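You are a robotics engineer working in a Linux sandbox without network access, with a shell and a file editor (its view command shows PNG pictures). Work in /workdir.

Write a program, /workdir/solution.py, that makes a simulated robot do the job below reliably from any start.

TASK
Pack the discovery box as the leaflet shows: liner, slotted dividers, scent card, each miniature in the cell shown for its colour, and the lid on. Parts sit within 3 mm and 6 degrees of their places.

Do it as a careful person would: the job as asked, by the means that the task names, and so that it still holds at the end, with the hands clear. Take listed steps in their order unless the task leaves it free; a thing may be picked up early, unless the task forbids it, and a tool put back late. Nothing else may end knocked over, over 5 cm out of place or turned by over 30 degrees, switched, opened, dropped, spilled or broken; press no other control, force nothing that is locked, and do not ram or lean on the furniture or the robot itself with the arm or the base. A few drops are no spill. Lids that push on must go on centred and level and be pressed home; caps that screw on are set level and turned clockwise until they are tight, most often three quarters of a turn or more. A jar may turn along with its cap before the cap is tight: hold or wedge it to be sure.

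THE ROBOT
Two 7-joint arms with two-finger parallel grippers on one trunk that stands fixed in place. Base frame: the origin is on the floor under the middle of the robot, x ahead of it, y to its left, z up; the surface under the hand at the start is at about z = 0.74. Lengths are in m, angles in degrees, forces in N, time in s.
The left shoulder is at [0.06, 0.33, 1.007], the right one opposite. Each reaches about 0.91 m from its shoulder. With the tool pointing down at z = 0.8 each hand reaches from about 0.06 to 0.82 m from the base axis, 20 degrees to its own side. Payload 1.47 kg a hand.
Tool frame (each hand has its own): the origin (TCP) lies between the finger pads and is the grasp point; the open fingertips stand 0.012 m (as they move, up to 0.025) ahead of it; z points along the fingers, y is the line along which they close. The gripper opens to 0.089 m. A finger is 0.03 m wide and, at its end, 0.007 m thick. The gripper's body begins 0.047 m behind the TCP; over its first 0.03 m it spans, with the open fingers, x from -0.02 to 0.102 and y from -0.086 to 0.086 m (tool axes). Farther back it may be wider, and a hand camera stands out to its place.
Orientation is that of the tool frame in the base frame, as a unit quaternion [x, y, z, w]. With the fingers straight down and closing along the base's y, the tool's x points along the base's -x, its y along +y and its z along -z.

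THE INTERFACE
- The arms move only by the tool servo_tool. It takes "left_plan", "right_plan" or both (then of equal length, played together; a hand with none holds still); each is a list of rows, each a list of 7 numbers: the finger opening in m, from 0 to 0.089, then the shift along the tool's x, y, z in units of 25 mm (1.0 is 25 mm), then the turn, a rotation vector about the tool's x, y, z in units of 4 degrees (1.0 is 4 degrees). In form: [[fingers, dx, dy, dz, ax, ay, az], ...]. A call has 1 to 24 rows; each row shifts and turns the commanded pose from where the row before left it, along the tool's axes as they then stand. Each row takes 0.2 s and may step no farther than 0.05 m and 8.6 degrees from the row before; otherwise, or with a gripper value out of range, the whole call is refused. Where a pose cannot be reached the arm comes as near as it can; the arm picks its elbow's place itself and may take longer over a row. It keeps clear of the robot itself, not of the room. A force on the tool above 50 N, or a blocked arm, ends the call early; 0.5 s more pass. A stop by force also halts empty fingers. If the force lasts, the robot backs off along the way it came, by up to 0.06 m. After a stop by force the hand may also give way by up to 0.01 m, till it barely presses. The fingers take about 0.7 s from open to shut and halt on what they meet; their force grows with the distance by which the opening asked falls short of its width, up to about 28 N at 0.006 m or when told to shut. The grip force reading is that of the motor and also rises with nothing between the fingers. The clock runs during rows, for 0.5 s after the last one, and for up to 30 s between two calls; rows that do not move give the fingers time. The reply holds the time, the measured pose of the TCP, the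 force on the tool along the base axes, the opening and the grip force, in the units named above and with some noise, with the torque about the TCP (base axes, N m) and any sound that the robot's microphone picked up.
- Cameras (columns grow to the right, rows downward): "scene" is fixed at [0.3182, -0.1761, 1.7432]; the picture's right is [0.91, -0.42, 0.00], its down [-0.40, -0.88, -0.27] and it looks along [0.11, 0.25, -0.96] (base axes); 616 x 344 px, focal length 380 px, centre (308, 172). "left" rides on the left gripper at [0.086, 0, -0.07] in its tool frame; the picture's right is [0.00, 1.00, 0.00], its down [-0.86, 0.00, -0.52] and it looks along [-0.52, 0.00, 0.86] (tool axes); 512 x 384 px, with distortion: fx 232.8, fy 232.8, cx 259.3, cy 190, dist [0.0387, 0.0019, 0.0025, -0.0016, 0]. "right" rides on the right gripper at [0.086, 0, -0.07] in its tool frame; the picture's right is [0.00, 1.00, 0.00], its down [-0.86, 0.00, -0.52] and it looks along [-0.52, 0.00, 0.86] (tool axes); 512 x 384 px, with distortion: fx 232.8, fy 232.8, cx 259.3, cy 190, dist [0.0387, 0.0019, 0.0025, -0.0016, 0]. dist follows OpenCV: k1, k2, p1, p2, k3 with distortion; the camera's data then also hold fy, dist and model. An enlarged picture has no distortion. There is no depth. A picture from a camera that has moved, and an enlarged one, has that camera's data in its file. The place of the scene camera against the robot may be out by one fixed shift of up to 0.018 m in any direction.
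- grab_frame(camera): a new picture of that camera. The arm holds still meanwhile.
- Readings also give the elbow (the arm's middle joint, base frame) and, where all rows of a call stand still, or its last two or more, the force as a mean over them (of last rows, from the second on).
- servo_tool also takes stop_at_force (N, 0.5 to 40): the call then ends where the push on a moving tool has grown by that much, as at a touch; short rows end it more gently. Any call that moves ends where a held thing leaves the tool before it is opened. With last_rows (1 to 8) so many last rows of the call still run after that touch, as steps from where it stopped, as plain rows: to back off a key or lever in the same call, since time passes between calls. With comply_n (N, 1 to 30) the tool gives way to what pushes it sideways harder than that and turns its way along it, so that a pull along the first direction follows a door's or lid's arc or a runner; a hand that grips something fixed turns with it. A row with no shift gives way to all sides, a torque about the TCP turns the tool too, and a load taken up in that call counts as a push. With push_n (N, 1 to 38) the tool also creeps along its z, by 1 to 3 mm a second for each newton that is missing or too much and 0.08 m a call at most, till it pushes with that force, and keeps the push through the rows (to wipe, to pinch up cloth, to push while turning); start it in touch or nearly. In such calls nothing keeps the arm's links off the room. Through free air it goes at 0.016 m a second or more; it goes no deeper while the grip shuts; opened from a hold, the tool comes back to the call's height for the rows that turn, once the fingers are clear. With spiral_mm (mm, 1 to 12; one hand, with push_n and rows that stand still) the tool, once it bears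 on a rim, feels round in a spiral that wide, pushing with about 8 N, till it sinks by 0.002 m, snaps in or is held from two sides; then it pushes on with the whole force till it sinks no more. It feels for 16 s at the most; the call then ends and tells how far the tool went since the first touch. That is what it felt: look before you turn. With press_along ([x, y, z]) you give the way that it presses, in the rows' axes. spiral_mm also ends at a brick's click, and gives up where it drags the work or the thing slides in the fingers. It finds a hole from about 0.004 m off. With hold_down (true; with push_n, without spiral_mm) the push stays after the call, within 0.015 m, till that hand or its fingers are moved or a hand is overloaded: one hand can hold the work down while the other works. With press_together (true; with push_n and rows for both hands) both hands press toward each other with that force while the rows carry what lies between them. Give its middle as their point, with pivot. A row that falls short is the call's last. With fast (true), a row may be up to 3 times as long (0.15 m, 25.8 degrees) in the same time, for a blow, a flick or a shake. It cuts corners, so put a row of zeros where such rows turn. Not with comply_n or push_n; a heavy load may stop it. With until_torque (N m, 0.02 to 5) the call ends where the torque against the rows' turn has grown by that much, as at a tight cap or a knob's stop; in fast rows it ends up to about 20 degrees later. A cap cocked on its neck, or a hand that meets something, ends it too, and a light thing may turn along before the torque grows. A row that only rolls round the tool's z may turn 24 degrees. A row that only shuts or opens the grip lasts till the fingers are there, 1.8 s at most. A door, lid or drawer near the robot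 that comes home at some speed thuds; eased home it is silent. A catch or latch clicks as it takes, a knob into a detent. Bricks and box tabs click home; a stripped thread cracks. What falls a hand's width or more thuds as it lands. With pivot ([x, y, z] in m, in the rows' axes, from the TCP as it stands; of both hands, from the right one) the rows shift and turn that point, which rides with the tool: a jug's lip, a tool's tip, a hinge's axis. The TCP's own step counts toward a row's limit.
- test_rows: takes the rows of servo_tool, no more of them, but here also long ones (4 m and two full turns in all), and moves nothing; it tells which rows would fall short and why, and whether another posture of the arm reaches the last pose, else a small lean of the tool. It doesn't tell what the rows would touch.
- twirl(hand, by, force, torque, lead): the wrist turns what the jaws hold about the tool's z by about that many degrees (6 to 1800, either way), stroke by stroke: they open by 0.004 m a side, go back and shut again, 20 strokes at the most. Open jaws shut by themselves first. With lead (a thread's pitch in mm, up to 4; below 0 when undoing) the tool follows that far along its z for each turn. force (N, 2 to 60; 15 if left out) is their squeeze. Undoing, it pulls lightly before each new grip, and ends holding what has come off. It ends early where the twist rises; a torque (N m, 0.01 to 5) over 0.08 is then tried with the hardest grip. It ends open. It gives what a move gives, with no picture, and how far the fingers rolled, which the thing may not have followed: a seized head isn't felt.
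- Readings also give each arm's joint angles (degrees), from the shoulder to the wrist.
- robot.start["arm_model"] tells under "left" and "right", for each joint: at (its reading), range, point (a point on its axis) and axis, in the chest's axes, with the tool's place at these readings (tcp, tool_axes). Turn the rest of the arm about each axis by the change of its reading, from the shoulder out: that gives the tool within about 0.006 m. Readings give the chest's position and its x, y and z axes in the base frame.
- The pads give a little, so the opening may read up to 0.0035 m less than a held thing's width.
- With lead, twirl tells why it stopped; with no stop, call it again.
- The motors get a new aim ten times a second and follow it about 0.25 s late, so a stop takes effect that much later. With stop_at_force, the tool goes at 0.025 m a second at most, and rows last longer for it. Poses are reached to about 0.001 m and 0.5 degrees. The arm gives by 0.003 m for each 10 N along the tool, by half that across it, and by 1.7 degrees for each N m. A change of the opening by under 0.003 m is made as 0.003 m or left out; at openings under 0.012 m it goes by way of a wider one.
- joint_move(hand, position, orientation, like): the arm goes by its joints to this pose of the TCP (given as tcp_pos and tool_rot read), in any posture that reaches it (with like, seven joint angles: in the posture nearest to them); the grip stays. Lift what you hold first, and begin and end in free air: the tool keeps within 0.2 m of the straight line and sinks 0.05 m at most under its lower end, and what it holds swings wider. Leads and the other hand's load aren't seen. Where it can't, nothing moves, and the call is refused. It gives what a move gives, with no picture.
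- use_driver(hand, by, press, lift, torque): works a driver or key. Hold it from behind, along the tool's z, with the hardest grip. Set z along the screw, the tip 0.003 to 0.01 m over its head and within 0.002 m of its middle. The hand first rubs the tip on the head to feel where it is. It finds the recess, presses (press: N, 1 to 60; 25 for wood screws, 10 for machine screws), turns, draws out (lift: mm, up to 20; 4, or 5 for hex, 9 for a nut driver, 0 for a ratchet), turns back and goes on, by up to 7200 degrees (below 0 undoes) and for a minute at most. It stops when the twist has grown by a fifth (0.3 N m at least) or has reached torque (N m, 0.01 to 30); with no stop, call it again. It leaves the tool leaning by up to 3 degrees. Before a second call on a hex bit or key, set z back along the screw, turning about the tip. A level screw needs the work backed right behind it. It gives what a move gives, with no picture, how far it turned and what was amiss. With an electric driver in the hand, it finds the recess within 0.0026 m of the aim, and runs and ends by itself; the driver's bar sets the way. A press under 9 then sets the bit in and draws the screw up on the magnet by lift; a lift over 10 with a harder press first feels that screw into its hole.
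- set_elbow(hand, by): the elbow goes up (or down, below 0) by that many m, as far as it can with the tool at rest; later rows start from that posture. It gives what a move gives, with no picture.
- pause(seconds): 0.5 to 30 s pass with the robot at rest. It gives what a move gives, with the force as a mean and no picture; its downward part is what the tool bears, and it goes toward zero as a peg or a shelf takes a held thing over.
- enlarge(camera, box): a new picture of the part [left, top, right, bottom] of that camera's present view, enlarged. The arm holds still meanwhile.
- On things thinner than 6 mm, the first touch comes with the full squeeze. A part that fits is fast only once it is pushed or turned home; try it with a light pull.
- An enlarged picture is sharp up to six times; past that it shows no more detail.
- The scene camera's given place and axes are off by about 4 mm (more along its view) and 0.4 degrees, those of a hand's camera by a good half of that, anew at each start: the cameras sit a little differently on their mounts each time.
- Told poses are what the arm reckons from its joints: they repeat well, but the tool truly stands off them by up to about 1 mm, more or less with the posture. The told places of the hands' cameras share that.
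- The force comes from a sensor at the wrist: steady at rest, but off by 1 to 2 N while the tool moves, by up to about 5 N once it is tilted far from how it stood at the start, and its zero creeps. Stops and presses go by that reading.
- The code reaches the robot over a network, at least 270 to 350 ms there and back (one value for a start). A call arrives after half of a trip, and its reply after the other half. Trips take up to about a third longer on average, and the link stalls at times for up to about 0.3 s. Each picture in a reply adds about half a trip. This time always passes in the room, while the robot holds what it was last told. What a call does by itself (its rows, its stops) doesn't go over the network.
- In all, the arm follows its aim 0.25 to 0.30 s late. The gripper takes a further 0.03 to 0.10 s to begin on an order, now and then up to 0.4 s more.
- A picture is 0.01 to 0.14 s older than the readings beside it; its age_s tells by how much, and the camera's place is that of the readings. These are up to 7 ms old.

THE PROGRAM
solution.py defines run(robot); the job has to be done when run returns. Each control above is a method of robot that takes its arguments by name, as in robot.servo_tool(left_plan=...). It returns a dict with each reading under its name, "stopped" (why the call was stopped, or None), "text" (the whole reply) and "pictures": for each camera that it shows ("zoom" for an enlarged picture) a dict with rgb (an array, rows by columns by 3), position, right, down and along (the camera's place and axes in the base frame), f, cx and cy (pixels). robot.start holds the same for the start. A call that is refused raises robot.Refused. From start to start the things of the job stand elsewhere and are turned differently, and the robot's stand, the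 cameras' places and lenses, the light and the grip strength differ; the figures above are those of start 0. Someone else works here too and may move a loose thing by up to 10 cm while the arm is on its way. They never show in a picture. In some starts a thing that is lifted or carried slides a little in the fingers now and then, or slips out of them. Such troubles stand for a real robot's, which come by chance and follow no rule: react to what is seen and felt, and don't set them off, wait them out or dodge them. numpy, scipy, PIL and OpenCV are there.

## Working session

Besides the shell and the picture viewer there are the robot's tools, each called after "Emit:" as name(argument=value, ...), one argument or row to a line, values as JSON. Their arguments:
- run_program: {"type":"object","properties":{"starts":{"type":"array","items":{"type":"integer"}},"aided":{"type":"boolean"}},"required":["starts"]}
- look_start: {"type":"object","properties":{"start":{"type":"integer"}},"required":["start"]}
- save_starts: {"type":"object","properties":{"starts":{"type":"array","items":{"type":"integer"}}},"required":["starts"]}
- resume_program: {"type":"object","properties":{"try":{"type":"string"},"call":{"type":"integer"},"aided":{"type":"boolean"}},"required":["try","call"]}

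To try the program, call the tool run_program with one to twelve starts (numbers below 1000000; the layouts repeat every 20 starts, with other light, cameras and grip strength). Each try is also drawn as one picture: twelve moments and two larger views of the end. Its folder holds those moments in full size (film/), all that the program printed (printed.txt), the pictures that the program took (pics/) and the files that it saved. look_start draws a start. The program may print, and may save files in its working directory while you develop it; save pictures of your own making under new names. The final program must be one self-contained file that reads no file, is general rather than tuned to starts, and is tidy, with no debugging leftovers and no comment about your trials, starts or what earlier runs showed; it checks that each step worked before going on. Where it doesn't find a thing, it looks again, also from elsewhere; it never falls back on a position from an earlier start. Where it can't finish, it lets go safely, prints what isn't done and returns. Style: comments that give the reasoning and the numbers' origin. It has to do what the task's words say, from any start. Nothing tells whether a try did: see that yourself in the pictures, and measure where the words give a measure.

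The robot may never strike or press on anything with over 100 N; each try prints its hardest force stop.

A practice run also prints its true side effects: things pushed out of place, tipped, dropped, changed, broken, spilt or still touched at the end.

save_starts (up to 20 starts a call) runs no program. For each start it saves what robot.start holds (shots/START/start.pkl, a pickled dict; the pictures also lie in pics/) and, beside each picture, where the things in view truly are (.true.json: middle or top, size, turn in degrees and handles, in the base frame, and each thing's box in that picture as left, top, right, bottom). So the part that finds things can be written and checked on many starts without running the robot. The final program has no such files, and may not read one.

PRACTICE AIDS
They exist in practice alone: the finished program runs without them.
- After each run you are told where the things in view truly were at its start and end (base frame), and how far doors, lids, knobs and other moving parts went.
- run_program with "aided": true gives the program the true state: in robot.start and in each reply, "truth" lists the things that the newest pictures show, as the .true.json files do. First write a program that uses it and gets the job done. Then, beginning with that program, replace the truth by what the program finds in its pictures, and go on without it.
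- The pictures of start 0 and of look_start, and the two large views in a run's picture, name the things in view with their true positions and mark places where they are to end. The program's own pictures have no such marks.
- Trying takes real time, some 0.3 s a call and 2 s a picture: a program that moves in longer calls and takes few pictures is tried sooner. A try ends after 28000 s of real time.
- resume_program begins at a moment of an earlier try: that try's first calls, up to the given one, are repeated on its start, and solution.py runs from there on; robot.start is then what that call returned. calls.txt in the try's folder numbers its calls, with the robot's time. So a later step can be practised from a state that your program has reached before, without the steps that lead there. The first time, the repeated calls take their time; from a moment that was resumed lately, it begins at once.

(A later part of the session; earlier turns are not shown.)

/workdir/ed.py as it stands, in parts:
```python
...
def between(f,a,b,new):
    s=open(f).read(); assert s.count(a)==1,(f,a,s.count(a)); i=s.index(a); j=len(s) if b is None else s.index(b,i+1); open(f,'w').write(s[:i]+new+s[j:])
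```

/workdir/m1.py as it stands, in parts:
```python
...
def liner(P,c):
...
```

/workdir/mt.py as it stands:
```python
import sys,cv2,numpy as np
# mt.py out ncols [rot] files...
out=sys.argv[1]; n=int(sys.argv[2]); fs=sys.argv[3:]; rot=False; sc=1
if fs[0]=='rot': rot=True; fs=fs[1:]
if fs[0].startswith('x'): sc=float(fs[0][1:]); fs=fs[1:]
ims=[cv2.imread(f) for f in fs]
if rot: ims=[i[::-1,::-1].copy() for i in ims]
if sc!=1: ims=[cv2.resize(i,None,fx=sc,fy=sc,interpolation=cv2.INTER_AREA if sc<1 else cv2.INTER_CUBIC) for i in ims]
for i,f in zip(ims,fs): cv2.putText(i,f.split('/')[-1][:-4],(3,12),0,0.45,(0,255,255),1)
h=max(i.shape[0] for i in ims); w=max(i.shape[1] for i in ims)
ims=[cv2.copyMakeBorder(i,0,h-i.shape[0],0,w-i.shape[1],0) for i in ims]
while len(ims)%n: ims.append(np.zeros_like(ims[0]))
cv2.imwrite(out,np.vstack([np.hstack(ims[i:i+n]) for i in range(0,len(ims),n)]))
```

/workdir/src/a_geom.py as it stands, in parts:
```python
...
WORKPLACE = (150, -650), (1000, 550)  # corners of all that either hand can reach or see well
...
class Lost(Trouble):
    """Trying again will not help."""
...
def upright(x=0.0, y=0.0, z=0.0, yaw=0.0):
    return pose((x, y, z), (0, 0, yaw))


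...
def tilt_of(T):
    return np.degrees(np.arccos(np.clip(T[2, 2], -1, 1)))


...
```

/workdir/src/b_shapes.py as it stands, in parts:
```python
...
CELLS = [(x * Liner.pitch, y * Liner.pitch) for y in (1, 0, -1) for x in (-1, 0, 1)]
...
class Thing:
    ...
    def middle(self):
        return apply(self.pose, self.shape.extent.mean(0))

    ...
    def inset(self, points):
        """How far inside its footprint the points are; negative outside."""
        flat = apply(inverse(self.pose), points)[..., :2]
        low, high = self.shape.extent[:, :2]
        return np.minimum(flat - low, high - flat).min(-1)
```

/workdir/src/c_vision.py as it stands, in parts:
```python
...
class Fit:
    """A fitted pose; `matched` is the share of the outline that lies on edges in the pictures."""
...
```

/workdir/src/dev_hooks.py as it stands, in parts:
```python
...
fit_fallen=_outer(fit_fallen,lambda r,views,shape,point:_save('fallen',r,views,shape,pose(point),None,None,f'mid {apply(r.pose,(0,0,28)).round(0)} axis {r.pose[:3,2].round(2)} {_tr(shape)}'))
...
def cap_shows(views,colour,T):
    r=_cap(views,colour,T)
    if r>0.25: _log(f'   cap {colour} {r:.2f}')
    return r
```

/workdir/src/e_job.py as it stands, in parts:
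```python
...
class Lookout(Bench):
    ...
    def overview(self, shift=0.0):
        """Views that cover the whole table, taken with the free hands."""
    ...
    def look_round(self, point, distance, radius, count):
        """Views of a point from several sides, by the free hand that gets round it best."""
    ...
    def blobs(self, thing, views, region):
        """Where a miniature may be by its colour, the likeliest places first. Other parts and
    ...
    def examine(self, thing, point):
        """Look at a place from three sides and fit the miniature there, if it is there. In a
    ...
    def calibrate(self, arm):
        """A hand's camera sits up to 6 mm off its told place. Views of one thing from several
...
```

View /tmp/a.png

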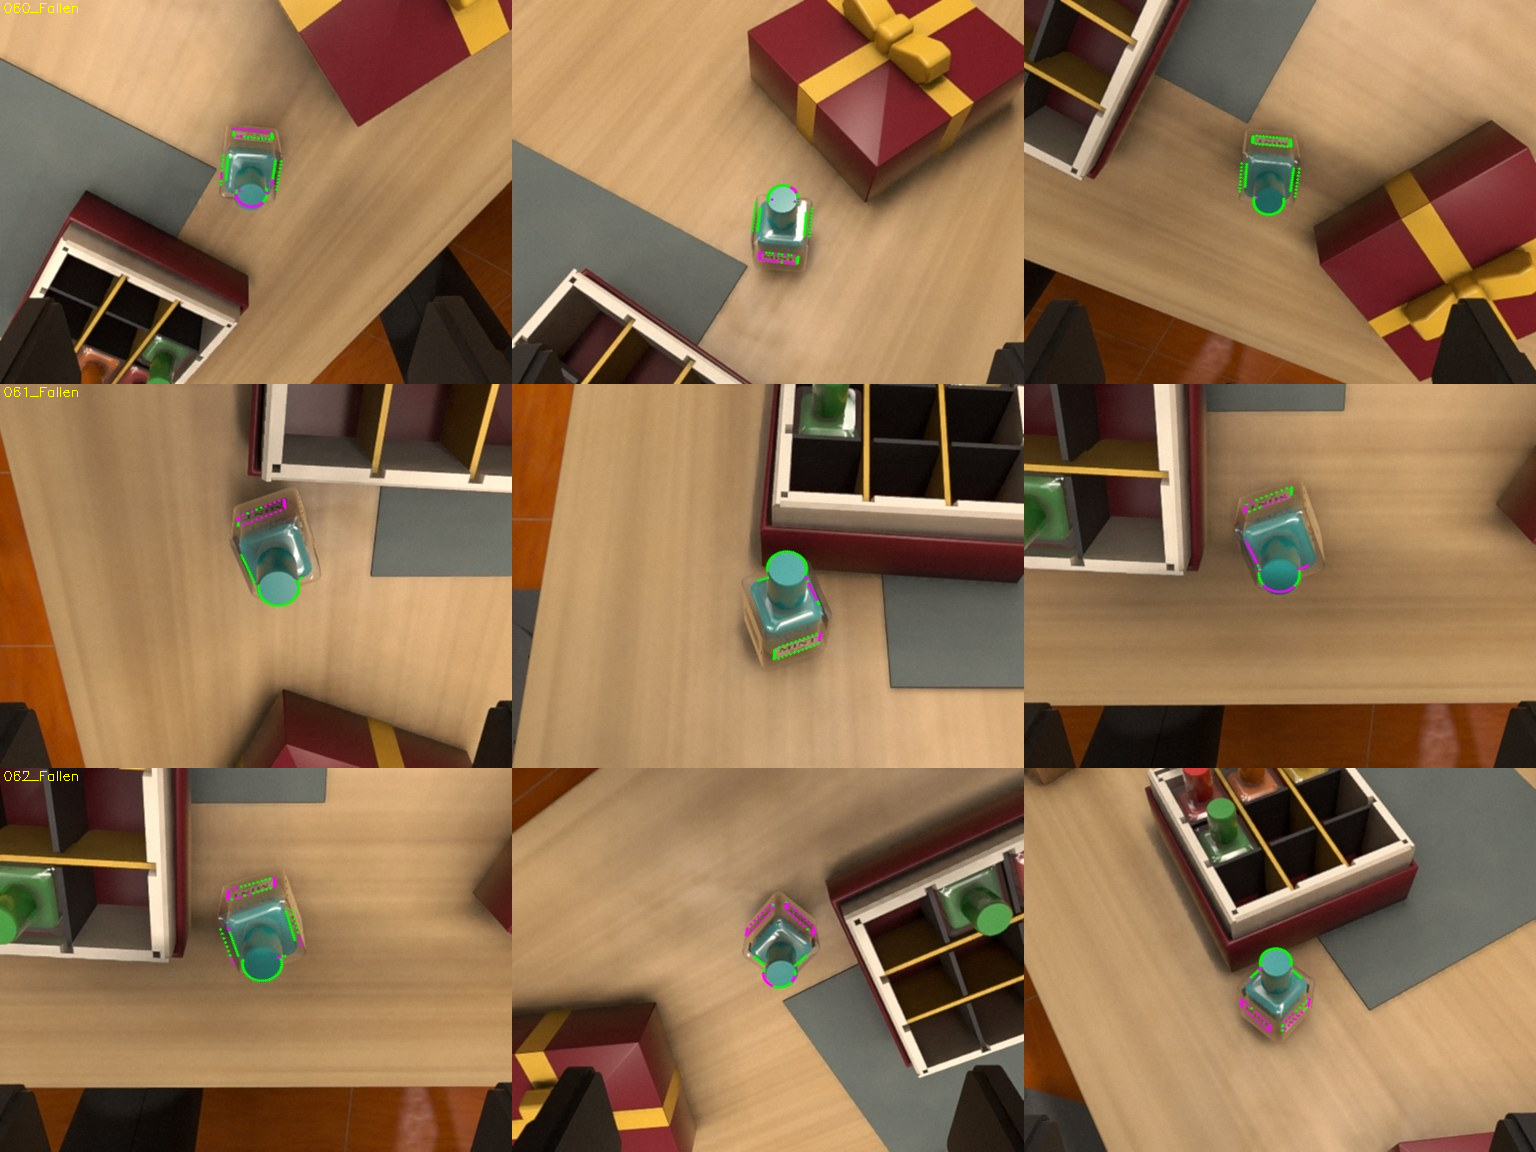

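```bash
cd /workdir && cat src/c_vision.py
```

```text
# ---------------------------------------------------------------- pictures and outline fitting

# Mixes of R, G, B, of which the best counts. "maroon" and "yellow" are near zero on wood, so
# shadows barely show in them. "black" is for dark grey against wood, white or maroon.
CHANNEL_MIX = {"light": [(0, 0.3, 0.7)], "maroon": [(1, -1.3, 0)], "yellow": [(0.5, 0.5, -1.6)],
               "black": [(-0.8, -0.2, 0), (-1, 1, 0)]}
CHANNELS = [*CHANNEL_MIX, "any"]

# Hue, half its range, and the ranges of saturation and of brightness (wood is 1), as measured
# in pictures balanced on the table's wood. The first nine are the miniatures' colours.
COLOURS = {
    "red": (2, 10, 0.42, 2, 0.62, 9), "orange": (24, 8, 0.52, 2, 0.7, 9),
    "yellow": (45, 8, 0.52, 2, 0.7, 9), "green": (112, 28, 0.24, 2, 0.4, 9),
    "teal": (180, 22, 0.26, 2, 0.45, 9), "blue": (228, 18, 0.3, 2, 0.45, 9),
    "purple": (272, 24, 0.24, 2, 0.4, 9), "pink": (337, 16, 0.2, 0.5, 0.78, 9),
    "white": (0, 360, -1, 0.17, 0.8, 9),
    "maroon": (352, 18, 0.17, 2, 0.2, 0.95), "gold": (40, 10, 0.52, 2, 0.3, 9),
    "black": (0, 360, -1, 2, -1, 0.42), "charcoal": (0, 360, -1, 0.35, -1, 0.44),
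    "wood": (35, 10, 0.22, 0.5, 0.55, 9),     "mat": (0, 360, -1, 0.15, 0.35, 0.75)}
SCENTS = list(COLOURS)[:9]
WOOD = np.array([1, 0.85, 0.64])  # its colour where paper comes out neutral


def wood_in(rgb):
    """The colour that the table's wood has in a wide picture, or None if it shows too little."""
    hue, saturation, value = cv2.split(cv2.cvtColor(rgb.astype(np.float32) / 255, cv2.COLOR_RGB2HSV))
    wooden = (abs(hue - 40) < 13) & (abs(saturation - 0.4) < 0.15) & (value > 0.3)
    return np.median(rgb[wooden], 0) if wooden.mean() > 0.05 else None


class View:
    """A picture without distortion, with the pose of its camera and the solids that are known
    to stand in the way."""

    def __init__(self, picture, mount_error=np.eye(4), solids=(), wood=180 * WOOD):
        self.rgb = picture["rgb"]
        self.focal = np.array([picture["f"], picture.get("fy", picture["f"])], float)
        self.centre = np.array([picture["cx"], picture["cy"]], float)
        if picture.get("dist") is not None:
            K = np.array([[self.focal[0], 0, self.centre[0]], [0, self.focal[1], self.centre[1]],
                          [0, 0, 1]])
            self.rgb = cv2.undistort(self.rgb, K, np.array(picture["dist"], float))
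        axes = np.column_stack([picture[k] for k in ("right", "down", "along")])
        self.told = pose(1000 * np.array(picture["position"]),
                         np.degrees(Rotation.from_matrix(axes).as_rotvec()))
        self.pose = self.told @ mount_error
        self.solids, self.wood = list(solids), wood
        self.smooth = cv2.GaussianBlur(self.rgb.astype(np.float32), (0, 0), 0.6)
        self.image = self.smooth * (180 / max(float(np.percentile(self.smooth.max(2), 85)), 20))

    @property
    def eye(self):
        return self.pose[:3, 3]

    def project(self, points):
        c = apply(inverse(self.pose), points)
        return c[..., :2] / np.maximum(c[..., 2:], 1) * self.focal + self.centre

    def inside(self, pixels, margin=0):
        size = np.array(self.rgb.shape[1::-1])
        return np.all((pixels >= margin) & (pixels <= size - 1 - margin), axis=-1)

    def sample(self, image, points):
        """The image's values at an array (rows x columns x 3) of points."""
        return cv2.remap(image, self.project(points).astype(np.float32), None, cv2.INTER_LINEAR)

    @cached_property
    def open(self):
        """1 where the picture shows the room rather than the hand or what it holds."""
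        return cv2.erode(self.unhidden(self.solids), np.ones((5, 5)))

    def unhidden(self, solids):
        """1 where the picture shows none of the solids."""
        height, width = self.rgb.shape[:2]
        pixels = np.dstack(np.meshgrid(np.arange(1, width, 3), np.arange(1, height, 3)))
        rays = np.dstack([(pixels - self.centre) / self.focal, np.ones(pixels.shape[:2])])
        free = ~hidden(apply(self.pose, 600 * rays.reshape(-1, 3)), self.eye, solids)
        free = cv2.resize(free.reshape(rays.shape[:2]).astype(np.float32), (width, height))
        return cv2.erode(free * self.rgb.any(2), np.ones((3, 3)))

    @cached_property
    def hsv(self):
        return cv2.cvtColor((self.smooth * WOOD / self.wood).astype(np.float32), cv2.COLOR_RGB2HSV)


def likeness(hsv, colour, shaded=False):
    """From 0 to 1, how well pixels have a colour; the borders of its ranges are soft. The ranges
    are for faces that look up; `shaded` lets in flanks too, except where they would be just grey."""
    middle, reach, palest, deepest, darkest, lightest = COLOURS[colour]
    darkest *= 1 if not shaded else 0.75 if colour == "white" else 0.4
    hue, saturation, value = np.moveaxis(hsv, -1, 0)
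    margins = [(reach - abs(wrap(hue - middle))) / 4, (saturation - palest) / 0.08,
               (deepest - saturation) / 0.08, (value - darkest) / 0.1, (lightest - value) / 0.1]
    return np.clip(np.minimum.reduce(margins) + 0.5, 0, 1).astype(np.float32)


class TableMap:
    """Views laid over each other on a level grid, to spot things by their colour patterns."""
    cell = 2.0

    def __init__(self, views, low, high):
        self.views, self.layers = views, {}
        x, y = np.meshgrid(*(np.arange(a, b, self.cell) for a, b in zip(low, high)))
        self.points = np.dstack([x, y, np.full(x.shape, TABLE)])

    def layer(self, colour, height):
        """In what share of the views the points at this height have the colour."""
        if (colour, height) not in self.layers:
            points, total, seen = self.points + height * Z, 0, 0
            for view in self.views:
                # Glare pales what is seen from straight above, and flat views smear it.
                slope = np.linalg.norm((points - view.eye)[..., :2], axis=2) / (view.eye[2] - TABLE)
                weight = np.interp(slope, (0.1, 0.3, 1, 1.5), (0.3, 1, 1, 0))
                weight *= view.sample(view.open, points)
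                total += weight * view.sample(likeness(view.hsv, colour), points)
                seen += weight
            self.layers[colour, height] = (total / np.maximum(seen, 0.2)).astype(np.float32)
        return self.layers[colour, height]

    def spot(self, shape, allowed, turns):
        """The pose where the shape's pattern fits best, and its score: about 1 for a clear find."""
        reach = np.ceil((np.abs(shape.extent[:, 0]).max() * 1.2 + 35) / self.cell)
        x, y = np.meshgrid(*2 * [np.arange(-reach, reach + 1) * self.cell])
        best = (None, -np.inf)
        for yaw in turns:
            cos, sin = np.cos(np.radians(yaw)), np.sin(np.radians(yaw))
            kernels = {}
            for weight, colour, height, region in shape.pattern:
                mask = region(cos * x + sin * y, cos * y - sin * x)
                kernels[colour, height] = kernels.get((colour, height), 0) + weight * mask / mask.sum()
            score = sum(cv2.filter2D(self.layer(*key), -1, kernel) for key, kernel in kernels.items())
            score[~allowed] = -np.inf
            cell = np.unravel_index(score.argmax(), score.shape)
            if score[cell] > best[1]:
                best = (upright(*self.points[cell], yaw), score[cell])
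        return best


class Edges:
    """The visible edge samples of a shape at pose T in one view, and the contrast that the
    picture shows across each of them, up to `reach` mm to either side."""

    def __init__(self, view, shape, T, reach):
        table = np.array(shape.outline(apply(inverse(T), view.eye))).reshape(-1, 12)
        points = apply(T, table[:, :3])
        along, inward = table[:, 3:6] @ T[:3, :3].T, table[:, 6:9] @ T[:3, :3].T
        across = unit(np.cross(along, points - view.eye))
        across *= np.where(np.sum(across * inward, 1) < 0, -1, 1)[:, None]
        points -= across * table[:, 11:]
        solids = view.solids + [(T, solid) for solid in shape.solids]
        keep = view.inside(view.project(points), 4) & ~hidden(points, view.eye, solids)
        self.points, self.across, table = points[keep], across[keep], table[keep]
        self.view, self.count = view, int(keep.sum())
        if not self.count:
            return
        self.pixel = np.median(apply(inverse(view.pose), self.points)[:, 2]) / view.focal[0]
        self.step = self.pixel / 2
        half = int(reach / self.step) + 4
        self.offsets = np.arange(-half + 1, half) * self.step
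        line = self.points[:, None] + np.outer(np.arange(-half, half + 1), self.step)[None] \
            * self.across[:, None]
        profile = sum(view.sample(view.image, line + k * self.pixel * along[keep][:, None])
                      for k in (-1.5, 0, 1.5)) / 3
        slope = profile[:, 2:] - profile[:, :-2]
        self.contrast = np.linalg.norm(slope, axis=2) / 1.7
        for index, mixes in enumerate(CHANNEL_MIX.values()):
            rows = table[:, 9] == index
            self.contrast[rows] = (slope[rows] @ np.transpose(mixes)).max(2) * table[rows, 10:11]

    def rates(self, pivot):
        """How far each sample moves across its edge per mm and degree of motion about `pivot`."""
        turn = np.radians(np.cross(self.points - pivot[:3, 3], self.across))
        return np.hstack([self.across @ pivot[:3, :3], turn @ pivot[:3, :3]])

    def votes(self, blur):
        """Contrast squashed to 0..1, so that no strong stray edge outvotes several true ones."""
        strength = np.maximum(self.contrast, 0)
        votes = ndimage.maximum_filter1d(strength / (strength + 8), 1 + 2 * int(blur / self.step), 1)
        return ndimage.gaussian_filter1d(votes, max(0.5 * blur / self.step, 0.5), 1)

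    def nearest(self, reach):
        """Offset to each sample's best edge, and whether it stands out from the grain."""
        c = self.contrast
        peak = np.zeros(c.shape, bool)
        peak[:, 1:-1] = (c[:, 1:-1] >= c[:, 2:]) & (c[:, 1:-1] > c[:, :-2]) & (c[:, 1:-1] > 2.5)
        merit = peak * np.sqrt(np.abs(c)) * np.exp(-(self.offsets / reach) ** 2)
        j = np.clip(merit.argmax(1), 1, c.shape[1] - 2)
        rows = np.arange(self.count)
        left, top, right = c[rows, j - 1], c[rows, j], c[rows, j + 1]
        fine = np.clip(0.5 * (left - right) / np.minimum(left - 2 * top + right, -1e-6), -1, 1)
        return self.offsets[j] + fine * self.step, peak[rows, j]


class Fit:
    """A fitted pose; `matched` is the share of the outline that lies on edges in the pictures."""

    def __init__(self, T, matched=0.0, count=0):
        self.pose, self.matched, self.count = T, matched, count
        self.merit = matched * count / (count + 20)  # a few samples match too easily


def moved_about(pivot, motion):
    return pivot @ pose(motion[:3], motion[3:]) @ inverse(pivot)


def search_grid(views, shape, T, pivot, spread):
    """The best start for a fit, from a grid over the three least certain freedoms."""
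    seen = [e for e in (Edges(view, shape, T, 0) for view in views) if e.count]
    if not seen:
        return T
    lever = np.percentile(np.abs(np.vstack([e.rates(pivot) for e in seen])), 85, axis=0)
    span = 2.5 * spread * lever
    blur = max(span.max() / 10, 0.4)
    axes = [np.zeros(1)] * 6
    for k in np.argsort(-span)[:3]:
        axes[k] = np.linspace(-2.5, 2.5, 1 + 2 * int(np.ceil(1.5 * span[k] / blur))) * spread[k]
    grid = np.array(list(itertools.product(*axes)))
    score = np.zeros(len(grid))
    for edges in (Edges(e.view, shape, T, 2.5 * span.max() + 1) for e in seen):
        votes = edges.votes(blur)
        for rates, row in zip(edges.rates(pivot), votes):
            score += np.interp(grid @ rates, edges.offsets, row, left=0, right=0)
    score *= 1 - 0.01 * np.sum((grid / spread) ** 2, 1)
    return moved_about(pivot, grid[score.argmax()]) @ T


def refine(views, shape, T, guess, spread, pivot):
    """Pull the outline from T onto the nearest edges, with ever shorter reach."""
    for reach in (2.0, 1.4, 1.0, 0.7, 0.5, 0.5):
        rates, offsets, scales, count = [], [], [], 0
        for view in views:
            scale = max(reach, 2 * np.linalg.norm(T[:3, 3] - view.eye) / view.focal[0])
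            edges = Edges(view, shape, T, 1.5 * scale)
            count += edges.count
            if edges.count:
                offset, found = edges.nearest(scale)
                rates.append(edges.rates(pivot)[found])
                offsets.append(offset[found])
                scales.append(np.full(found.sum(), scale))
        if count < 8:
            return Fit(guess)
        J, offset, scale = np.vstack(rates), np.concatenate(offsets), np.concatenate(scales)
        so_far = inverse(pivot) @ T @ inverse(guess) @ pivot
        state, motion = np.r_[so_far[:3, 3], turn_of(so_far)], np.zeros(6)
        for _ in range(4):
            # Neighbouring samples err together, so each counts as good to 0.7 only.
            weight = 1 / (0.7 * (1 + (2 * (offset - J @ motion) / scale) ** 2)) ** 2
            motion = np.linalg.solve(J.T @ (J * weight[:, None]) + np.diag(spread ** -2.0),
                                     J.T @ (weight * offset) - state / spread ** 2)
        T = moved_about(pivot, motion) @ T
    return Fit(T, np.sum(np.abs(offset - J @ motion) < 0.6 * scale) / count, count / len(views))


def fit(views, shape, guess, spread, pivot=None, thorough=True):
    """Fit a shape's outline to the views. `spread` is how far (one sigma, in shift and turn about
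    `pivot`) the true pose may be from the guess."""
    spread = np.array(spread, float)
    pivot = guess if pivot is None else pivot
    best = refine(views, shape, search_grid(views, shape, guess, pivot, spread), guess, spread, pivot)
    # A rim has two edges, and a side may have caught on the wrong one: shake it loose.
    for shake in np.vstack([np.diag(spread), -np.diag(spread)]) * 2:
        if thorough and best.matched < 0.95:
            other = refine(views, shape, moved_about(pivot, shake) @ best.pose, guess, spread, pivot)
            best = other if other.merit > best.merit + 0.02 else best
    return best


def fit_turned(views, shape, guesses, spread, pivot=None):
    """The best fit from several guesses."""
    rough = max((fit(views, shape, guess, spread, pivot, thorough=False) for guess in guesses),
                key=lambda result: result.merit)
    return fit(views, shape, rough.pose, spread, pivot)


def fit_mount(views, shape, guess):
    """The offset of the camera that took the views of a thing on the table or the mat, and the
    thing's place; None if they disagree. Each view alone puts the thing off by that offset,
    turned as the camera was."""
    alone = [fit([view], shape, guess, (3, 3, 3, 1, 1, 1.5)) for view in views]
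    good = [(view, result.pose) for view, result in zip(views, alone) if result.matched > 0.8]
    if len(good) < 4:
        return None
    # Least squares for the place and the offset; each equation is divided by its sigma.
    rows = [np.hstack([np.eye(3), -view.pose[:3, :3]]) for view, _ in good]
    rows = np.vstack(rows + [np.eye(6)[3:] / 3.5, np.eye(6)[2:3] / 0.7])
    values = np.concatenate([T[:3, 3] for _, T in good] + [np.zeros(3), [(TABLE + 1) / 0.7]])
    solution = np.linalg.lstsq(rows, values, rcond=None)[0]
    if np.abs(rows @ solution - values)[:-4].max() > 2:
        return None
    return pose(solution[3:]), upright(*solution[:3], yaw_of(good[0][1]))


def colour_blobs(views, colour, points):
    """For a solid grid of points 3 apart, how well the views agree on a small blob of a colour."""
    shares, seen = [], 0
    flat = points.reshape(len(points), -1, 3)
    for view in views:
        open_ = view.sample(view.open, flat)
        shares.append(open_ * view.sample(likeness(view.hsv, colour), flat) + 0.3 * (1 - open_))
        seen += open_
    hull = (np.prod(shares, 0) ** (2 / len(views)) * (seen > 1.5)).reshape(points.shape[:3])
    return ndimage.gaussian_filter(hull, 2.5) - 1.5 * ndimage.gaussian_filter(hull, 8)


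def cap_shows(views, colour, T):
    """From 0 to 1, how well the two best views show a colour where the cap of a miniature at T
    would be; glare or the card may spoil a third."""
    points = apply(T, [list(itertools.product((-3, 3), (-3, 3), (48, 54)))])
    shares = [view.sample(likeness(view.hsv, colour, True), points).mean() for view in views]
    return sum(sorted(shares)[-2:]) / 2


class Patch:
    """The colours that a view shows round a point, at 2 mm a pixel."""
    grid = np.dstack(np.meshgrid(*2 * [np.arange(-40, 41)]))

    def __init__(self, view, point, colour):
        self.toward = unit(view.eye - point)
        right = unit(np.cross(self.toward, view.pose[:3, 1]))
        self.axes = np.column_stack([right, np.cross(self.toward, right)]) / 2
        points = point + self.grid @ (4 * self.axes.T)
        self.open = view.sample(view.open, points)
        self.layers = [self.open * view.sample(likeness(view.hsv, c, True), points)
                       for c in (colour, "white")]

    def scores(self, shape, R, shifts):
        """How well the shape, turned by R and with its middle so shifted, explains the patch."""
        masks = np.zeros((3, 49, 49), np.float32)  # its colour, white, and all of it
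        toward = self.toward @ R
        faces = sorted(shape.faces, key=lambda face: face[2].mean(0) @ toward)
        for layer, normal, corners in faces:
            # Glass that is seen at a flat angle mirrors the table instead of showing the core.
            weight = 1 if normal is None else np.clip((normal @ toward - 0.3) / 0.4, 0, 1)
            pixels = 16 * (24 + (corners - shape.middle * Z) @ R.T @ self.axes)
            hull = cv2.convexHull(pixels.astype(np.int32))
            for k, mask in enumerate(masks):
                if weight or k == 2:
                    cv2.fillConvexPoly(mask, hull, float(k == 2 or weight * (k == layer)), shift=4)
        halo = cv2.dilate(masks[2], np.ones((7, 7))) - masks[2]
        score = (cv2.filter2D(self.layers[0], -1, masks[0] - 0.5 * halo)
                 + cv2.filter2D(self.layers[1], -1, 1.5 * masks[1])
                 - cv2.filter2D(self.open, -1, 0.35 * (masks[0] + 1.5 * masks[1])))
        return ndimage.map_coordinates(score, (40 + shifts @ self.axes).T[::-1], order=1)


def fit_fallen(views, shape, point):
    """Fit a miniature in any attitude within 30 of a point. Its colours, tried in all attitudes
    about 15 degrees apart, give the likeliest poses; its edges decide between them."""
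    patches = [Patch(view, point, shape.colour) for view in views]
    shifts = np.array(list(itertools.product(np.arange(-30, 31, 3.0), repeat=3)))
    shifts = shifts[shifts[:, 2] + point[2] > TABLE + shape.half - 3]
    found = []
    for tilt, roll in itertools.product((0, 20, 40, 60, 75, 90, 105, 125, 150, 180), (0, 30, 60)):
        for heading in np.linspace(0, 360, int(24 * np.sin(np.radians(tilt))) + 1, endpoint=False):
            T = upright(yaw=heading) @ pose(turn=(0, tilt, 0)) @ upright(yaw=roll)
            score = sum(patch.scores(shape, T[:3, :3], shifts) for patch in patches)
            level = tilt == 0 or (tilt, roll) == (90, 0)
            found.append((-score.max() * (1.1 if level else 1),
                          pose(point + shifts[score.argmax()]) @ T @ upright(z=-shape.middle)))
    # From above, its colours hardly tell how a standing one is turned.
    standing = [found[0][1] @ upright(yaw=turn) for turn in shape.guesses]
    fits = [fit_turned(views, shape, standing, (2, 2, 2, 1.5, 1.5, 5), found[0][1] @ upright(z=45))]
    fits += [fit(views, shape, T, (1.5, 1.5, 1.5, 5, 5, 8), T @ upright(z=25), thorough=rank < 3)
             for rank, (_, T) in enumerate(sorted(found, key=lambda option: option[0])[:8])]
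    best = max(fits[1:], key=lambda result: result.merit)
    best = fit(views, shape, best.pose, (1, 1, 1, 3, 3, 4), best.pose @ upright(z=25))
    return best if best.merit > fits[0].merit + 0.05 else fits[0]



class ColourSpace:
    """A solid grid that tells how well the views agree on a colour at each point: up to 0.4 for
    it and down to -0.6 against it. A view has no say where the `things` hide the point, and none
    in favour where the colour may be theirs or lie beyond what is `on_table`."""

    def __init__(self, views, middle, radius, cell, things, on_table):
        self.views, self.cell, self.things, self.layers = views, cell, things, {}
        self.low = np.r_[middle[:2] - radius, TABLE - 2.5 * cell]
        axes = map(np.arange, self.low, (*middle[:2] + radius, TABLE + 110), 3 * [cell])
        self.points = np.stack(np.meshgrid(*axes, indexing="ij"), -1)
        self.solids = [solid for thing in things for solid in thing.solids()]
        flat = self.points.reshape(-1, 3)
        self.clear = [~hidden(flat, view.eye, self.solids) for view in views]
        self.plain = [on_table(view.eye + (flat - view.eye) * (TABLE - view.eye[2])
                               / (flat[:, 2:] - view.eye[2])) for view in views]
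        self.free = (flat[:, 2] > TABLE - cell) & on_table(flat)
        for T, (low, high) in self.solids:
            local = apply(inverse(T), flat)
            self.free &= np.maximum(low - local, local - high).max(1) > -1.5

    def layer(self, colour):
        if colour not in self.layers:
            alike = [(thing.pose, solid + [[-1], [1]]) for thing in self.things
                     if colour in thing.shape.colours for solid in thing.shape.bulk]
            rows, total = self.points.reshape(len(self.points), -1, 3), 0
            for view, clear, plain in zip(self.views, self.clear, self.plain):
                shown, telling, like = (view.sample(image, rows).ravel() for image in (
                    view.open, view.unhidden(alike), likeness(view.hsv, colour, colour != "white")))
                total += clear * shown * np.minimum(like - 0.6, 0.4 * plain * telling)
            self.layers[colour] = np.where(self.free, total / len(self.views), -0.6)
        return self.layers[colour]

    def agreement(self, colour, points):
        """The mean over the last axis of an array of points."""
        cells = np.moveaxis(((points - self.low) / self.cell + 0.5).astype(int), -1, 0)
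        return self.layer(colour)[np.ravel_multi_index(cells, self.points.shape[:3], "clip")].mean(-1)

    def search(self, shape, apart):
        """The likeliest poses of a shape that lie `apart`, the best first. Random attitudes are
        hung on points of its first colour; the best then climb by ever smaller random steps."""
        def rate(R, places):
            score = sum(weight * self.agreement(colour, (marks - middle) @ R.transpose(0, 2, 1) + places[:, None])
                        for weight, colour, marks in shape.marks)
            return np.where(R[:, 2, 2] < shape.least_upright, -1, score)
        chance, middle = np.random.default_rng(0), shape.extent.mean(0)
        _, colour, marks = shape.marks[0]
        odds = np.maximum(self.layer(colour), 1e-3) ** 2
        R = Rotation.from_quat(chance.normal(size=(60000, 4))).as_matrix()
        places = (chance.choice(self.points.reshape(-1, 3), len(R), p=odds / odds.sum())
                  - np.einsum("nij,nj->ni", R, chance.choice(marks, len(R)) - middle))
        best = np.argsort(-rate(R, places))[:200]
        for step in np.geomspace(10, 1, 25):
            steps = chance.normal(0, step, (200 * 40, 6)) * (chance.random((200 * 40, 6)) < 0.5)
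            steps[::40] = 0
            R = np.repeat(R[best], 40, 0) @ Rotation.from_rotvec(np.radians(steps[:, 3:])).as_matrix()
            places = np.repeat(places[best], 40, 0) + steps[:, :3]
            scores = rate(R, places)
            best = scores.reshape(200, 40).argmax(1) + 40 * np.arange(200)
        chosen = []
        for k in best[np.argsort(-scores[best])]:
            if all(np.linalg.norm(places[k] - places[j]) > apart for j in chosen):
                chosen.append(k)
        return [pose(places[k], turn_of(R[k])) @ pose(-middle) for k in chosen]


def fit_loose(space, shape, seeds):
    """Fit a shape in any attitude, from where its colours put it and from the seeds: places where
    it may well stand although little of its colour would show. Other things have such edges too,
    so the colour counts toward the merit."""
    views, middle, (_, colour, marks) = space.views, pose(shape.extent.mean(0)), shape.marks[0]
    starts = [*seeds, *space.search(shape, 5)[:8]]
    twins = [thing for thing in space.things if thing.shape is shape]
    for view in views:
        view.solids = view.solids + space.solids

    def attempt(T, spread, thorough):
        result = fit(views, shape, T, spread, T @ middle, thorough)
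        points = apply(result.pose, marks)
        expected = any(is_near(result.pose, seed, 10, 10) for seed in seeds)
        result.merit += 0.6 * max(space.agreement(colour, points), 0.2 if expected else -1)
        if any(np.median([twin.distance(point) for point in points]) < 3 for twin in twins):
            result.merit = 0
        return result
    best = max((attempt(T @ upright(yaw=turn), (3.5, 2, 2, 5, 2, 2), False)
                for T in starts for turn in shape.guesses), key=lambda result: result.merit)
    return max(best, attempt(best.pose, (1.5, 1, 1, 3, 1, 1), True), key=lambda result: result.merit)


def slots_show(views, shape, T):
    """How clearly the slots show in a divider at T: above zero if they are where they belong,
    below if they are in its other half."""
    total = 0
    for view, half in itertools.product(views, (-1, 1)):
        heights = shape.height / 2 + half * shape.slotted * np.arange(3, 15.0)
        lines = apply(T, [[(x + dx, 0, z) for dx in np.arange(-4, 4.1, 1)]
                          for x in (-Liner.pitch / 2, Liner.pitch / 2) for z in heights])
        rgb = view.sample(view.image, lines)
        sides = (rgb[:, :1] + rgb[:, -1:]) / 2
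        contrast = (np.linalg.norm(rgb[:, 3:6] - sides, axis=2).max(1)
                    - np.linalg.norm(rgb[:, 0] - sides[:, 0], axis=1))
        shown = view.inside(view.project(lines[:, 4]), 8) & ~hidden(lines[:, 4], view.eye, view.solids)
        facing = abs(unit(view.eye - T[:3, 3]) @ T[:3, 1])
        total += half * facing * np.mean(shown * np.clip(contrast / 10 - 1, -0.5, 1))
    return total
```

```bash
cd /workdir && cat ed.py && cat > /tmp/e1.py <<'EOF'
from ed import *
between(J,'''        middle, examined = thing.middle, []
''','''    def blobs(self''','''        middle, examined, best = thing.middle, [], Fit(None)
        for attempt in range(3):
            if attempt == 0:
                views, region = self.look_round(middle, 320, 300, 3), (middle[:2] - 190, middle[:2] + 190)
            else:
                views, region = self.overview(40 * attempt - 40), WORKPLACE
            enough = 0.56 - 0.08 * attempt  # a label in the shade looks like wood and matches less
            for point in self.blobs(thing, views, region)[:3]:
                if best.merit < enough and sum(np.linalg.norm(point - old) < 20 for old in examined) < 2:
                    examined.append(point)
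                    best = max(best, self.examine(thing, point), key=lambda result: result.merit)
            if best.merit >= enough:
                thing.pose = best.pose
                thing.settled = tilt_of(thing.pose) < 5 and self.box.inset(thing.middle) < 0
                return
        raise Lost(f"the {thing.name} was not found")

''')
between(J,'''        if len(views) < 3:
            return False
        cells''','''    def calibrate(self''','''        if len(views) < 3:
            return Fit(None)
        for cell in CELLS if self.base is self.liner else ():
            if cap_shows(views, colour, self.liner.pose @ upright(*cell)) > 0.7:
                return Fit(self.liner.pose @ upright(*cell), 1, 100)
        result = fit_fallen(views, thing.shape, point)
        return result if cap_shows(views, colour, result.pose) > 0.5 else Fit(None)

''')
EOF
python3 /tmp/e1.py; grep -n "def locate_miniature" -A62 src/e_job.py | head -90; sed -n 20,34p runs/031_start710/log.txt | cut -c1-200; tail -22 runs/031_start715/log.txt | cut -c1-220; tail -22 runs/031_start715/calls.txt | cut -c1-160
```

```text
V='src/c_vision.py'; S='src/b_shapes.py'; J='src/e_job.py'; A='src/d_arm.py'; G='src/a_geom.py'; H='src/dev_hooks.py'
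def sub(f,a,b):
    s=open(f).read(); assert s.count(a)==1,(f,a[:60],s.count(a)); open(f,'w').write(s.replace(a,b))
def between(f,a,b,new):
    s=open(f).read(); assert s.count(a)==1,(f,a,s.count(a)); i=s.index(a); j=len(s) if b is None else s.index(b,i+1); open(f,'w').write(s[:i]+new+s[j:])
299:    def locate_miniature(self, thing, arms):
300-        """One view is enough for a miniature that still stands where it stood. Any other is
301-        sought by its colour, first nearby and then all over the table, in any attitude."""
302-        if thing.settled:
303-            arm = self.look_at(thing, arms, 200)
304-            if arm and self.measure(thing, arm):
305-                return
306-            print(f"The {thing.name} is not as it was; looking for it.")
307-        middle, examined, best = thing.middle, [], Fit(None)
308-        for attempt in range(3):
309-            if attempt == 0:
310-                views, region = self.look_round(middle, 320, 300, 3), (middle[:2] - 190, middle[:2] + 190)
311-            else:
312-                views, region = self.overview(40 * attempt - 40), WORKPLACE
313-            enough = 0.56 - 0.08 * attempt  # a label in the shade looks like wood and matches less
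314-            for point in self.blobs(thing, views, region)[:3]:
315-                if best.merit < enough and sum(np.linalg.norm(point - old) < 20 for old in examined) < 2:
316-                    examined.append(point)
317-                    best = max(best, self.examine(thing, point), key=lambda result: result.merit)
318-            if best.merit >= enough:
319-                thing.pose = best.pose
320-                thing.settled = tilt_of(thing.pose) < 5 and self.box.inset(thing.middle) < 0
321-                return
322-        raise Lost(f"the {thing.name} was not found")
323-
324-    def blobs(self, thing, views, region):
325-        """Where a miniature may be by its colour, the likeliest places first. Other parts and
326-        the leaflet's drawings have such colours too."""
327-        axes = [np.arange(low, high, 3.0)
328-                for low, high in zip((*region[0], TABLE), (*region[1], TABLE + 95))]
329-        points = np.stack(np.meshgrid(*axes, indexing="ij"), -1)
330-        score = colour_blobs(views, thing.shape.colour, points) if views else 0 * points[..., 0]
331-        peaks = (score == ndimage.maximum_filter(score, 15)) & (score > 0.03)
332-        merit = score[peaks] * np.exp(-np.linalg.norm(points[peaks] - thing.middle, axis=1) / 300)
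333-        return [point for point in points[peaks][np.argsort(-merit)]
334-                if self.table.inset(point) > 0 and self.leaflet.inset(point) < 10
335-                and all(other.distance(point, other.shape.solids) > 8 for other in self.around(thing))]
336-
337-    def examine(self, thing, point):
338-        """Look at a place from three sides and fit the miniature there, if it is there. In a
339-        cell too little of it shows for a fit, but the cell tells its pose."""
340-        views, colour = self.look_round(point, 210, 55, 3), thing.shape.colour
341-        if len(views) < 3:
342-            return Fit(None)
343-        for cell in CELLS if self.base is self.liner else ():
344-            if cap_shows(views, colour, self.liner.pose @ upright(*cell)) > 0.7:
345-                return Fit(self.liner.pose @ upright(*cell), 1, 100)
346-        result = fit_fallen(views, thing.shape, point)
347-        return result if cap_shows(views, colour, result.pose) > 0.5 else Fit(None)
348-
349-    def calibrate(self, arm):
350-        """A hand's camera sits up to 6 mm off its told place. Views of one thing from several
351-        sides, upright and leaning, only agree once that is allowed for."""
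352-        def ease(thing):  # the box's rounded, glossy rim is the hardest to measure
353-            return (sum(cost < 1 for cost, _ in self.viewpoints(thing.middle, arm, 250))
354-                    - 8 * (thing is self.box))
355-        for thing in sorted((self.liner, self.lid, self.box), key=ease, reverse=True):
356-            views, used = [self.locate(thing, [arm])], [arm.aim]
357-            for lean in (0, 0, 55, 55):
358-                cost, *view = cheapest((60 * cost - min(difference(T, old)[1] for old in used), T)
359-                                       for cost, T in self.viewpoints(thing.middle, arm, 250, [lean]))
360-                if cost < 30:
361-                    self.go(arm, *view)
   spot Lid  0.99 [490.5 -345.5 740.0 yaw 66.0 tilt 0.0]
   fit002 Lid m=1.00 n=256 [493.8 -344.7 742.5 yaw 156.2 tilt 0.3] d=[-2.73, -2.05, 1.46, -0.28, 0.2, 0.21] 
   mount 5 ([1.28, -0.84, 0.99], '[493.7 -346.1 740.9 yaw 156.2 tilt 0.0]')
calibrate left c34 j=[4, -41, -13, 135, -9, 85, -5] [330.6 401.1 1060.9 yaw -180.0 tilt 0.4]
locate liner  c34
   joint_move [-13.8, -39.5, -0.4, 135.7, -0.5, 83.8, -14.0] [0.3302, -0.4002, 1.0598] c36
   spot Liner  0.86 [644.5 148.5 740.0 yaw 6.0 tilt 0.0]
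   fit003 Liner m=1.00 n=226 [643.5 149.1 741.0 yaw -83.3 tilt 0.3] d=[-0.66, -0.92, -0.05, 0.25, 0.13, 0.74] 
   mount 5 ([-2.65, -0.67, -0.56], '[644.3 151.6 740.8 yaw -83.3 tilt 0.0]')
locate box  c49
>> Trouble: the left hand did not arrive (96 mm short).
locate box  c53
   joint_move [-14.5, -39.7, -0.2, 135.8, 0.1, 83.8, -14.9] [0.3296, 0.4005, 1.0602] c57
   spot Box  0.92 [508.5 -87.5 740.0 yaw 84.0 tilt 0.0]
   fit004 Box m=0.91 n=210 [510.4 -84.8 740.4 yaw 175.3 tilt 1.7] d=[-1.63, -2.86, -0.59, 1.46, 0.91, 1.3] 
press left second yellow divider  c168 j=[72, 52, -43, 73, 35, 68, -83] [518.6 -136.8 837.4 yaw 68.9 tilt 0.5]
   feel l 835>801 short=5.2 err=[0.4, 0.3, 5.2] dF=[0.0, 0.1, 0.9] dQ=[0.01, -0.01, -0.01] gap=0.0 c171
pack scent card  c172
locate rack  c172
   spot Rack  0.65 [430.1 228.8 740.0 yaw -95.7 tilt 0.0]
   fit031 Rack m=0.99 n=97 [429.7 224.9 741.4 yaw -95.4 tilt 0.6] d=[3.98, -0.03, 0.43, 0.26, 0.57, 0.23] 
   fit032 Plate m=0.99 n=97 [489.4 219.1 745.7 yaw -95.4 tilt 0.6] d=[0.01, -0.0, 0.01, -0.01, -0.01, 0.0] 
   plan left span 1 tool [489.0 218.5 811.1 yaw 84.6 tilt 0.6] effort 0.2 place None 0s
pick left scent card  c174 j=[121, 23, -108, 134, 27, 56, -34] [453.4 210.2 904.6 yaw 150.1 tilt 0.3]
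   feel l 836>811 short=0.0 err=[-0.2, 0.8, -0.3] dF=[0.0, 0.0, 0.1] dQ=[0.0, 0.01, -0.0] gap=9.2 c176
   feel l 811>831 short=0.0 err=[-0.1, 0.1, -0.6] dF=[-0.3, 0.1, -0.1] dQ=[0.0, 0.0, 0.0] gap=1.3 c178
line_up left  c178 j=[130, -17, -115, 132, -24, 43, -63] [488.9 218.6 830.5 yaw 84.4 tilt 0.9]
   STOP c179 stopped in row 15 (left hand): the held thing left the tool; the commanded pose is now the measured one [0.5346, -0.0457, 0.9027] [0.3294, -0.3995, 1.0608] 0.0 0.0888
   SOUND c179 heard: thud
>> Trouble: the scent card slipped out of the fingers.
locate_fallen scent card  c179
examine_fallen scent card   c179
   loose033 Plate m=0.85 n=164 [582.6 36.5 744.3 yaw 89.2 tilt 88.1] d=[-0.0, 0.0, -0.0, -0.0, -0.0, 0.0] merit 1.00 mid [606.  20. 743.] slots 0.00
   joint_move [-14.4, -39.6, 0.0, 135.7, -0.1, 83.8, -14.2] [0.3301, -0.3994, 1.0601] c189
   loose034 Plate m=1.00 n=164 [629.9 2.5 742.3 yaw 88.8 tilt 88.5] d=[0.0, -0.0, -0.0, 0.0, 0.0, 0.0] merit 1.13 mid [606.  19. 743.] slots 0.00
>> Not done: the scent card is out of reach. Not packed: scent card, red miniature, orange miniature, yellow miniature, green miniature, teal miniature, blue miniature, purple miniature, pink miniature, white miniature, 
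real 433s cpu 38s
177 509.6 s servo_tool
178 511.8 s servo_tool
179 515.7 s servo_tool
180 520.9 s servo_tool
181 525.8 s servo_tool
182 526.3 s grab_frame
183 530.6 s servo_tool
184 531.0 s enlarge
185 537.0 s servo_tool
186 539.5 s servo_tool
187 539.9 s grab_frame
188 552.7 s servo_tool
189 557.4 s joint_move
190 563.6 s servo_tool
191 564.1 s grab_frame
192 569.5 s servo_tool
193 574.6 s servo_tool
194 575.0 s enlarge
195 580.0 s servo_tool
196 585.5 s servo_tool
197 586.0 s grab_frame
198 598.3 s servo_tool
```

```bash
cd /workdir && ls runs/031_start715/fits | tail -6; ls runs/031_start715/film runs/031_start715/pics | tail -30; cat drop3.py; cat t5.py | head -50
```

```text
032_Plate.jpg
032_Plate.pkl
033_Plate.jpg
033_Plate.pkl
034_Plate.jpg
034_Plate.pkl
164_zoom.json
164_zoom.png
172_zoom.json
172_zoom.png
173_zoom.json
173_zoom.png
180_zoom.json
180_zoom.png
188_zoom.json
188_zoom.png
196_zoom.json
196_zoom.png
197_zoom.json
197_zoom.png
204_zoom.json
204_zoom.png
212_zoom.json
212_zoom.png
221_right.json
221_right.png
223_zoom.json
223_zoom.png
227_right.json
227_right.png
231_left.json
231_left.png
235_zoom.json
235_zoom.png
238_left.json
238_left.png


# ======================= practice: drop things on purpose
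def _drop(self,arm,seat,rng,frac=None):
    th=arm.load
    cost,turned=self.best_seat(arm,th.shape,inverse(th.local),seat)
    foot=self.base.pose@turned; goal=raised(foot,TABLE+72-foot[2,3])@inverse(th.local)
    for o in self.arms:
        if o is not arm: self.park(o)
    poses=[]; start=arm.aim; roll=arm.joints[6]
    for g in [raised(T,max(CARRY-T[2,3],0)) for T in (arm.aim,goal)]+[goal@pose(th.shape.peek)]:
        more,roll=arm.path(start,g,roll,30); poses+=more; start=g
    k=int(rng.integers(1,len(poses))); k0=k; n=len(poses)
    w=arm.gap; arm.load=None
    try:
        if k>20: arm.play(poses[:k-20]); poses=poses[k-20:]; k=20
        rows=[]; before=arm.aim
        for i,T in enumerate(poses[:k+3]):
            st=inverse(before)@T; rows.append([float(v) for v in (0 if i<k else (w+14)/1000,*st[:3,3]/25,*turn_of(st)/4)]); before=T
        arm.reading=arm.robot.servo_tool(**{arm.side+'_plan':rows}); arm.aim=arm.pose; arm.grip(w+14); arm.move(raised(arm.aim,20)); arm.grip(0)
    finally: arm.load=th
    _log(f'DROP {th.name} at {fmt(arm.pose)} k={k0}/{n}')
    arm.check_load()

_D={'done':set()}
def _state(self,name,thing,seat):
    pickle.dump(dict(name=thing.name,seat=seat,call=_CALL[0],last=thing.pose,base=self.base.name,table=(self.table.pose,self.table.shape.extent),bare=self.bare,mounts=[a.mount_error for a in self.arms],things={t.name:(t.pose,getattr(t.carrier,'name',None)) for t in self.things if t.known},start=self.left.robot.start),open(name,'wb'))
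_insert=Packer.insert
def insert(self,arm,seat):
    th=arm.load; rng=_D.setdefault('rng',np.random.default_rng(int(abs(self.box.pose[0,3])*1000)))
    if th.name not in _D['done']:
        _D['done'].add(th.name)
        if rng.random()<ODDS.get(type(th.shape).__name__ if th.shape is not CARD else 'Card',0):
            try: _drop(self,arm,seat,rng)
            finally: _state(self,f'state{_CALL[0]}.pkl',th,seat)
    return _insert(self,arm,seat)
Packer.insert=insert
_pack=Packer.pack
def pack(self,thing,seat):
    if isinstance(thing.shape,Miniature) and 'Miniature' not in ODDS: return
    if thing.shape is CARD:
        try: return _pack(self,thing,seat)
        except Lost as e: print('card given up',e); return
    return _pack(self,thing,seat)
Packer.pack=pack
_cc=Packer.check_cells
Packer.check_cells=lambda self,c:_cc(self,c) if 'Miniature' in ODDS else None
_ef=Packer.examine_fallen
def examine_fallen(self,thing,*a):
    r=_ef(self,thing,*a)
    _log('   TRUE',[(t['centre'],t['yaw'],t['tilt']) for t in _TRUTH[0] or [] if t['name'].split()[-2:]==thing.name.split()[-2:] or (thing.name in('lid','liner') and thing.name in t['name'])])
    return r
Packer.examine_fallen=examine_fallen
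ODDS=dict(Plate=0.8,Card=0.6,Liner=0.5,Lid=1)
from dev import *
class Rb:
    def __init__(s,l): s.start=pickle.load(open(f'shots/{l}/start.pkl','rb'))
def packer(l):
    P=Packer(Rb(l)); vs=[]
    for i,f in enumerate(sorted(f for f in glob.glob(f'sv/{l}/*.png') if '/000_' not in f)):
        p=load_pic(f)
        if i!=3: vs.append(View(p,solids=hand_solids(p),wood=wood_in(p['rgb'])))
    P.overview=lambda shift=0: vs
    P.missing=P.survey()
    return P
def one(l):
    t0=time.time(); P=packer(l); t1=time.time(); tr={t['name']:t for t in truth_of(l)[::-1]}; bad=P.missing
    for t,n in [(P.box,'discovery box'),(P.liner,'grooved liner')]+[(m,m.name) for m in P.miniatures.values()]:
        c=1000*np.array(tr[n]['centre'])
        if t.local is None or np.linalg.norm(t.pose[:2,3]-c[:2])>9: bad.append(t.name)
        t.pose=upright(c[0],c[1],740,tr[n]['yaw'])
    seats = [upright(yaw=yaw) @ upright(0, -Liner.offset, Box.floor) for yaw in (0, 180)]
    seats.sort(key=lambda seat: min(P.strain(P.left, P.box.pose @ seat @ upright(0, 56) @ grip) for grip in CARD.grips(0)))
    def pl(t,s):
        try:
            a,g,p=P.plan(t,s); return f'{a.side[0]}{180-tilt_of(t.pose@g):.0f}:{P.effort(a,t,t.pose,g):.1f}'+('' if p is None else f'>({p[0,3]:.0f},{p[1,3]:.0f},{tilt_of(p):.0f})')
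        except Trouble: return 'XX'
    out=[pl(P.liner,seats[0])]; P.liner.pose=P.box.pose@seats[0]; P.base=P.liner; h=16.5
    for t,seat in zip(P.plates,(upright(0,h),upright(0,-h),upright(h,0,0,90),upright(-h,0,0,90),upright(0,55.85))): out.append(pl(t,seat)); t.carrier=P.liner; t.local=seat
    out.append('|')
    for c,cell in zip(SCENTS,CELLS): out.append(pl(P.miniatures[c],upright(*cell)))
    out+=['|',pl(P.lid,upright(0,2.9,26.3)),'| lying']
    t2=time.time(); rng=np.random.default_rng(l)
    for c in SCENTS[:2]:
        m=P.miniatures[c]; m.pose=upright(*m.pose[:3,3],rng.uniform(0,360))@m.shape.lying; out.append(pl(m,upright()))
    return ' '.join([str(l),str(bad),*out,f'{t1-t0:.0f}s {t2-t1:.0f}s {time.time()-t2:.0f}s'])
if __name__=='__main__':
    import multiprocessing as mp
    for r in mp.Pool(os.cpu_count()).imap(one,range(20)): print(r,flush=True)
```

```bash
cd /workdir && ls runs/031_start715/film; python3 mt.py /tmp/a.png 3 runs/031_start715/pics/204_zoom.png runs/031_start715/pics/212_zoom.png runs/031_start715/pics/221_right.png runs/031_start715/pics/223_zoom.png runs/031_start715/pics/235_zoom.png runs/031_start715/pics/231_left.png runs/031_start715/pics/238_left.png runs/031_start715/pics/227_right.png runs/031_start715/pics/197_zoom.png
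```

```text
00_0s.png
01_29s.png
02_68s.png
03_91s.png
04_118s.png
05_152s.png
06_198s.png
07_257s.png
08_321s.png
09_381s.png
10_476s.png
11_598s.png
```

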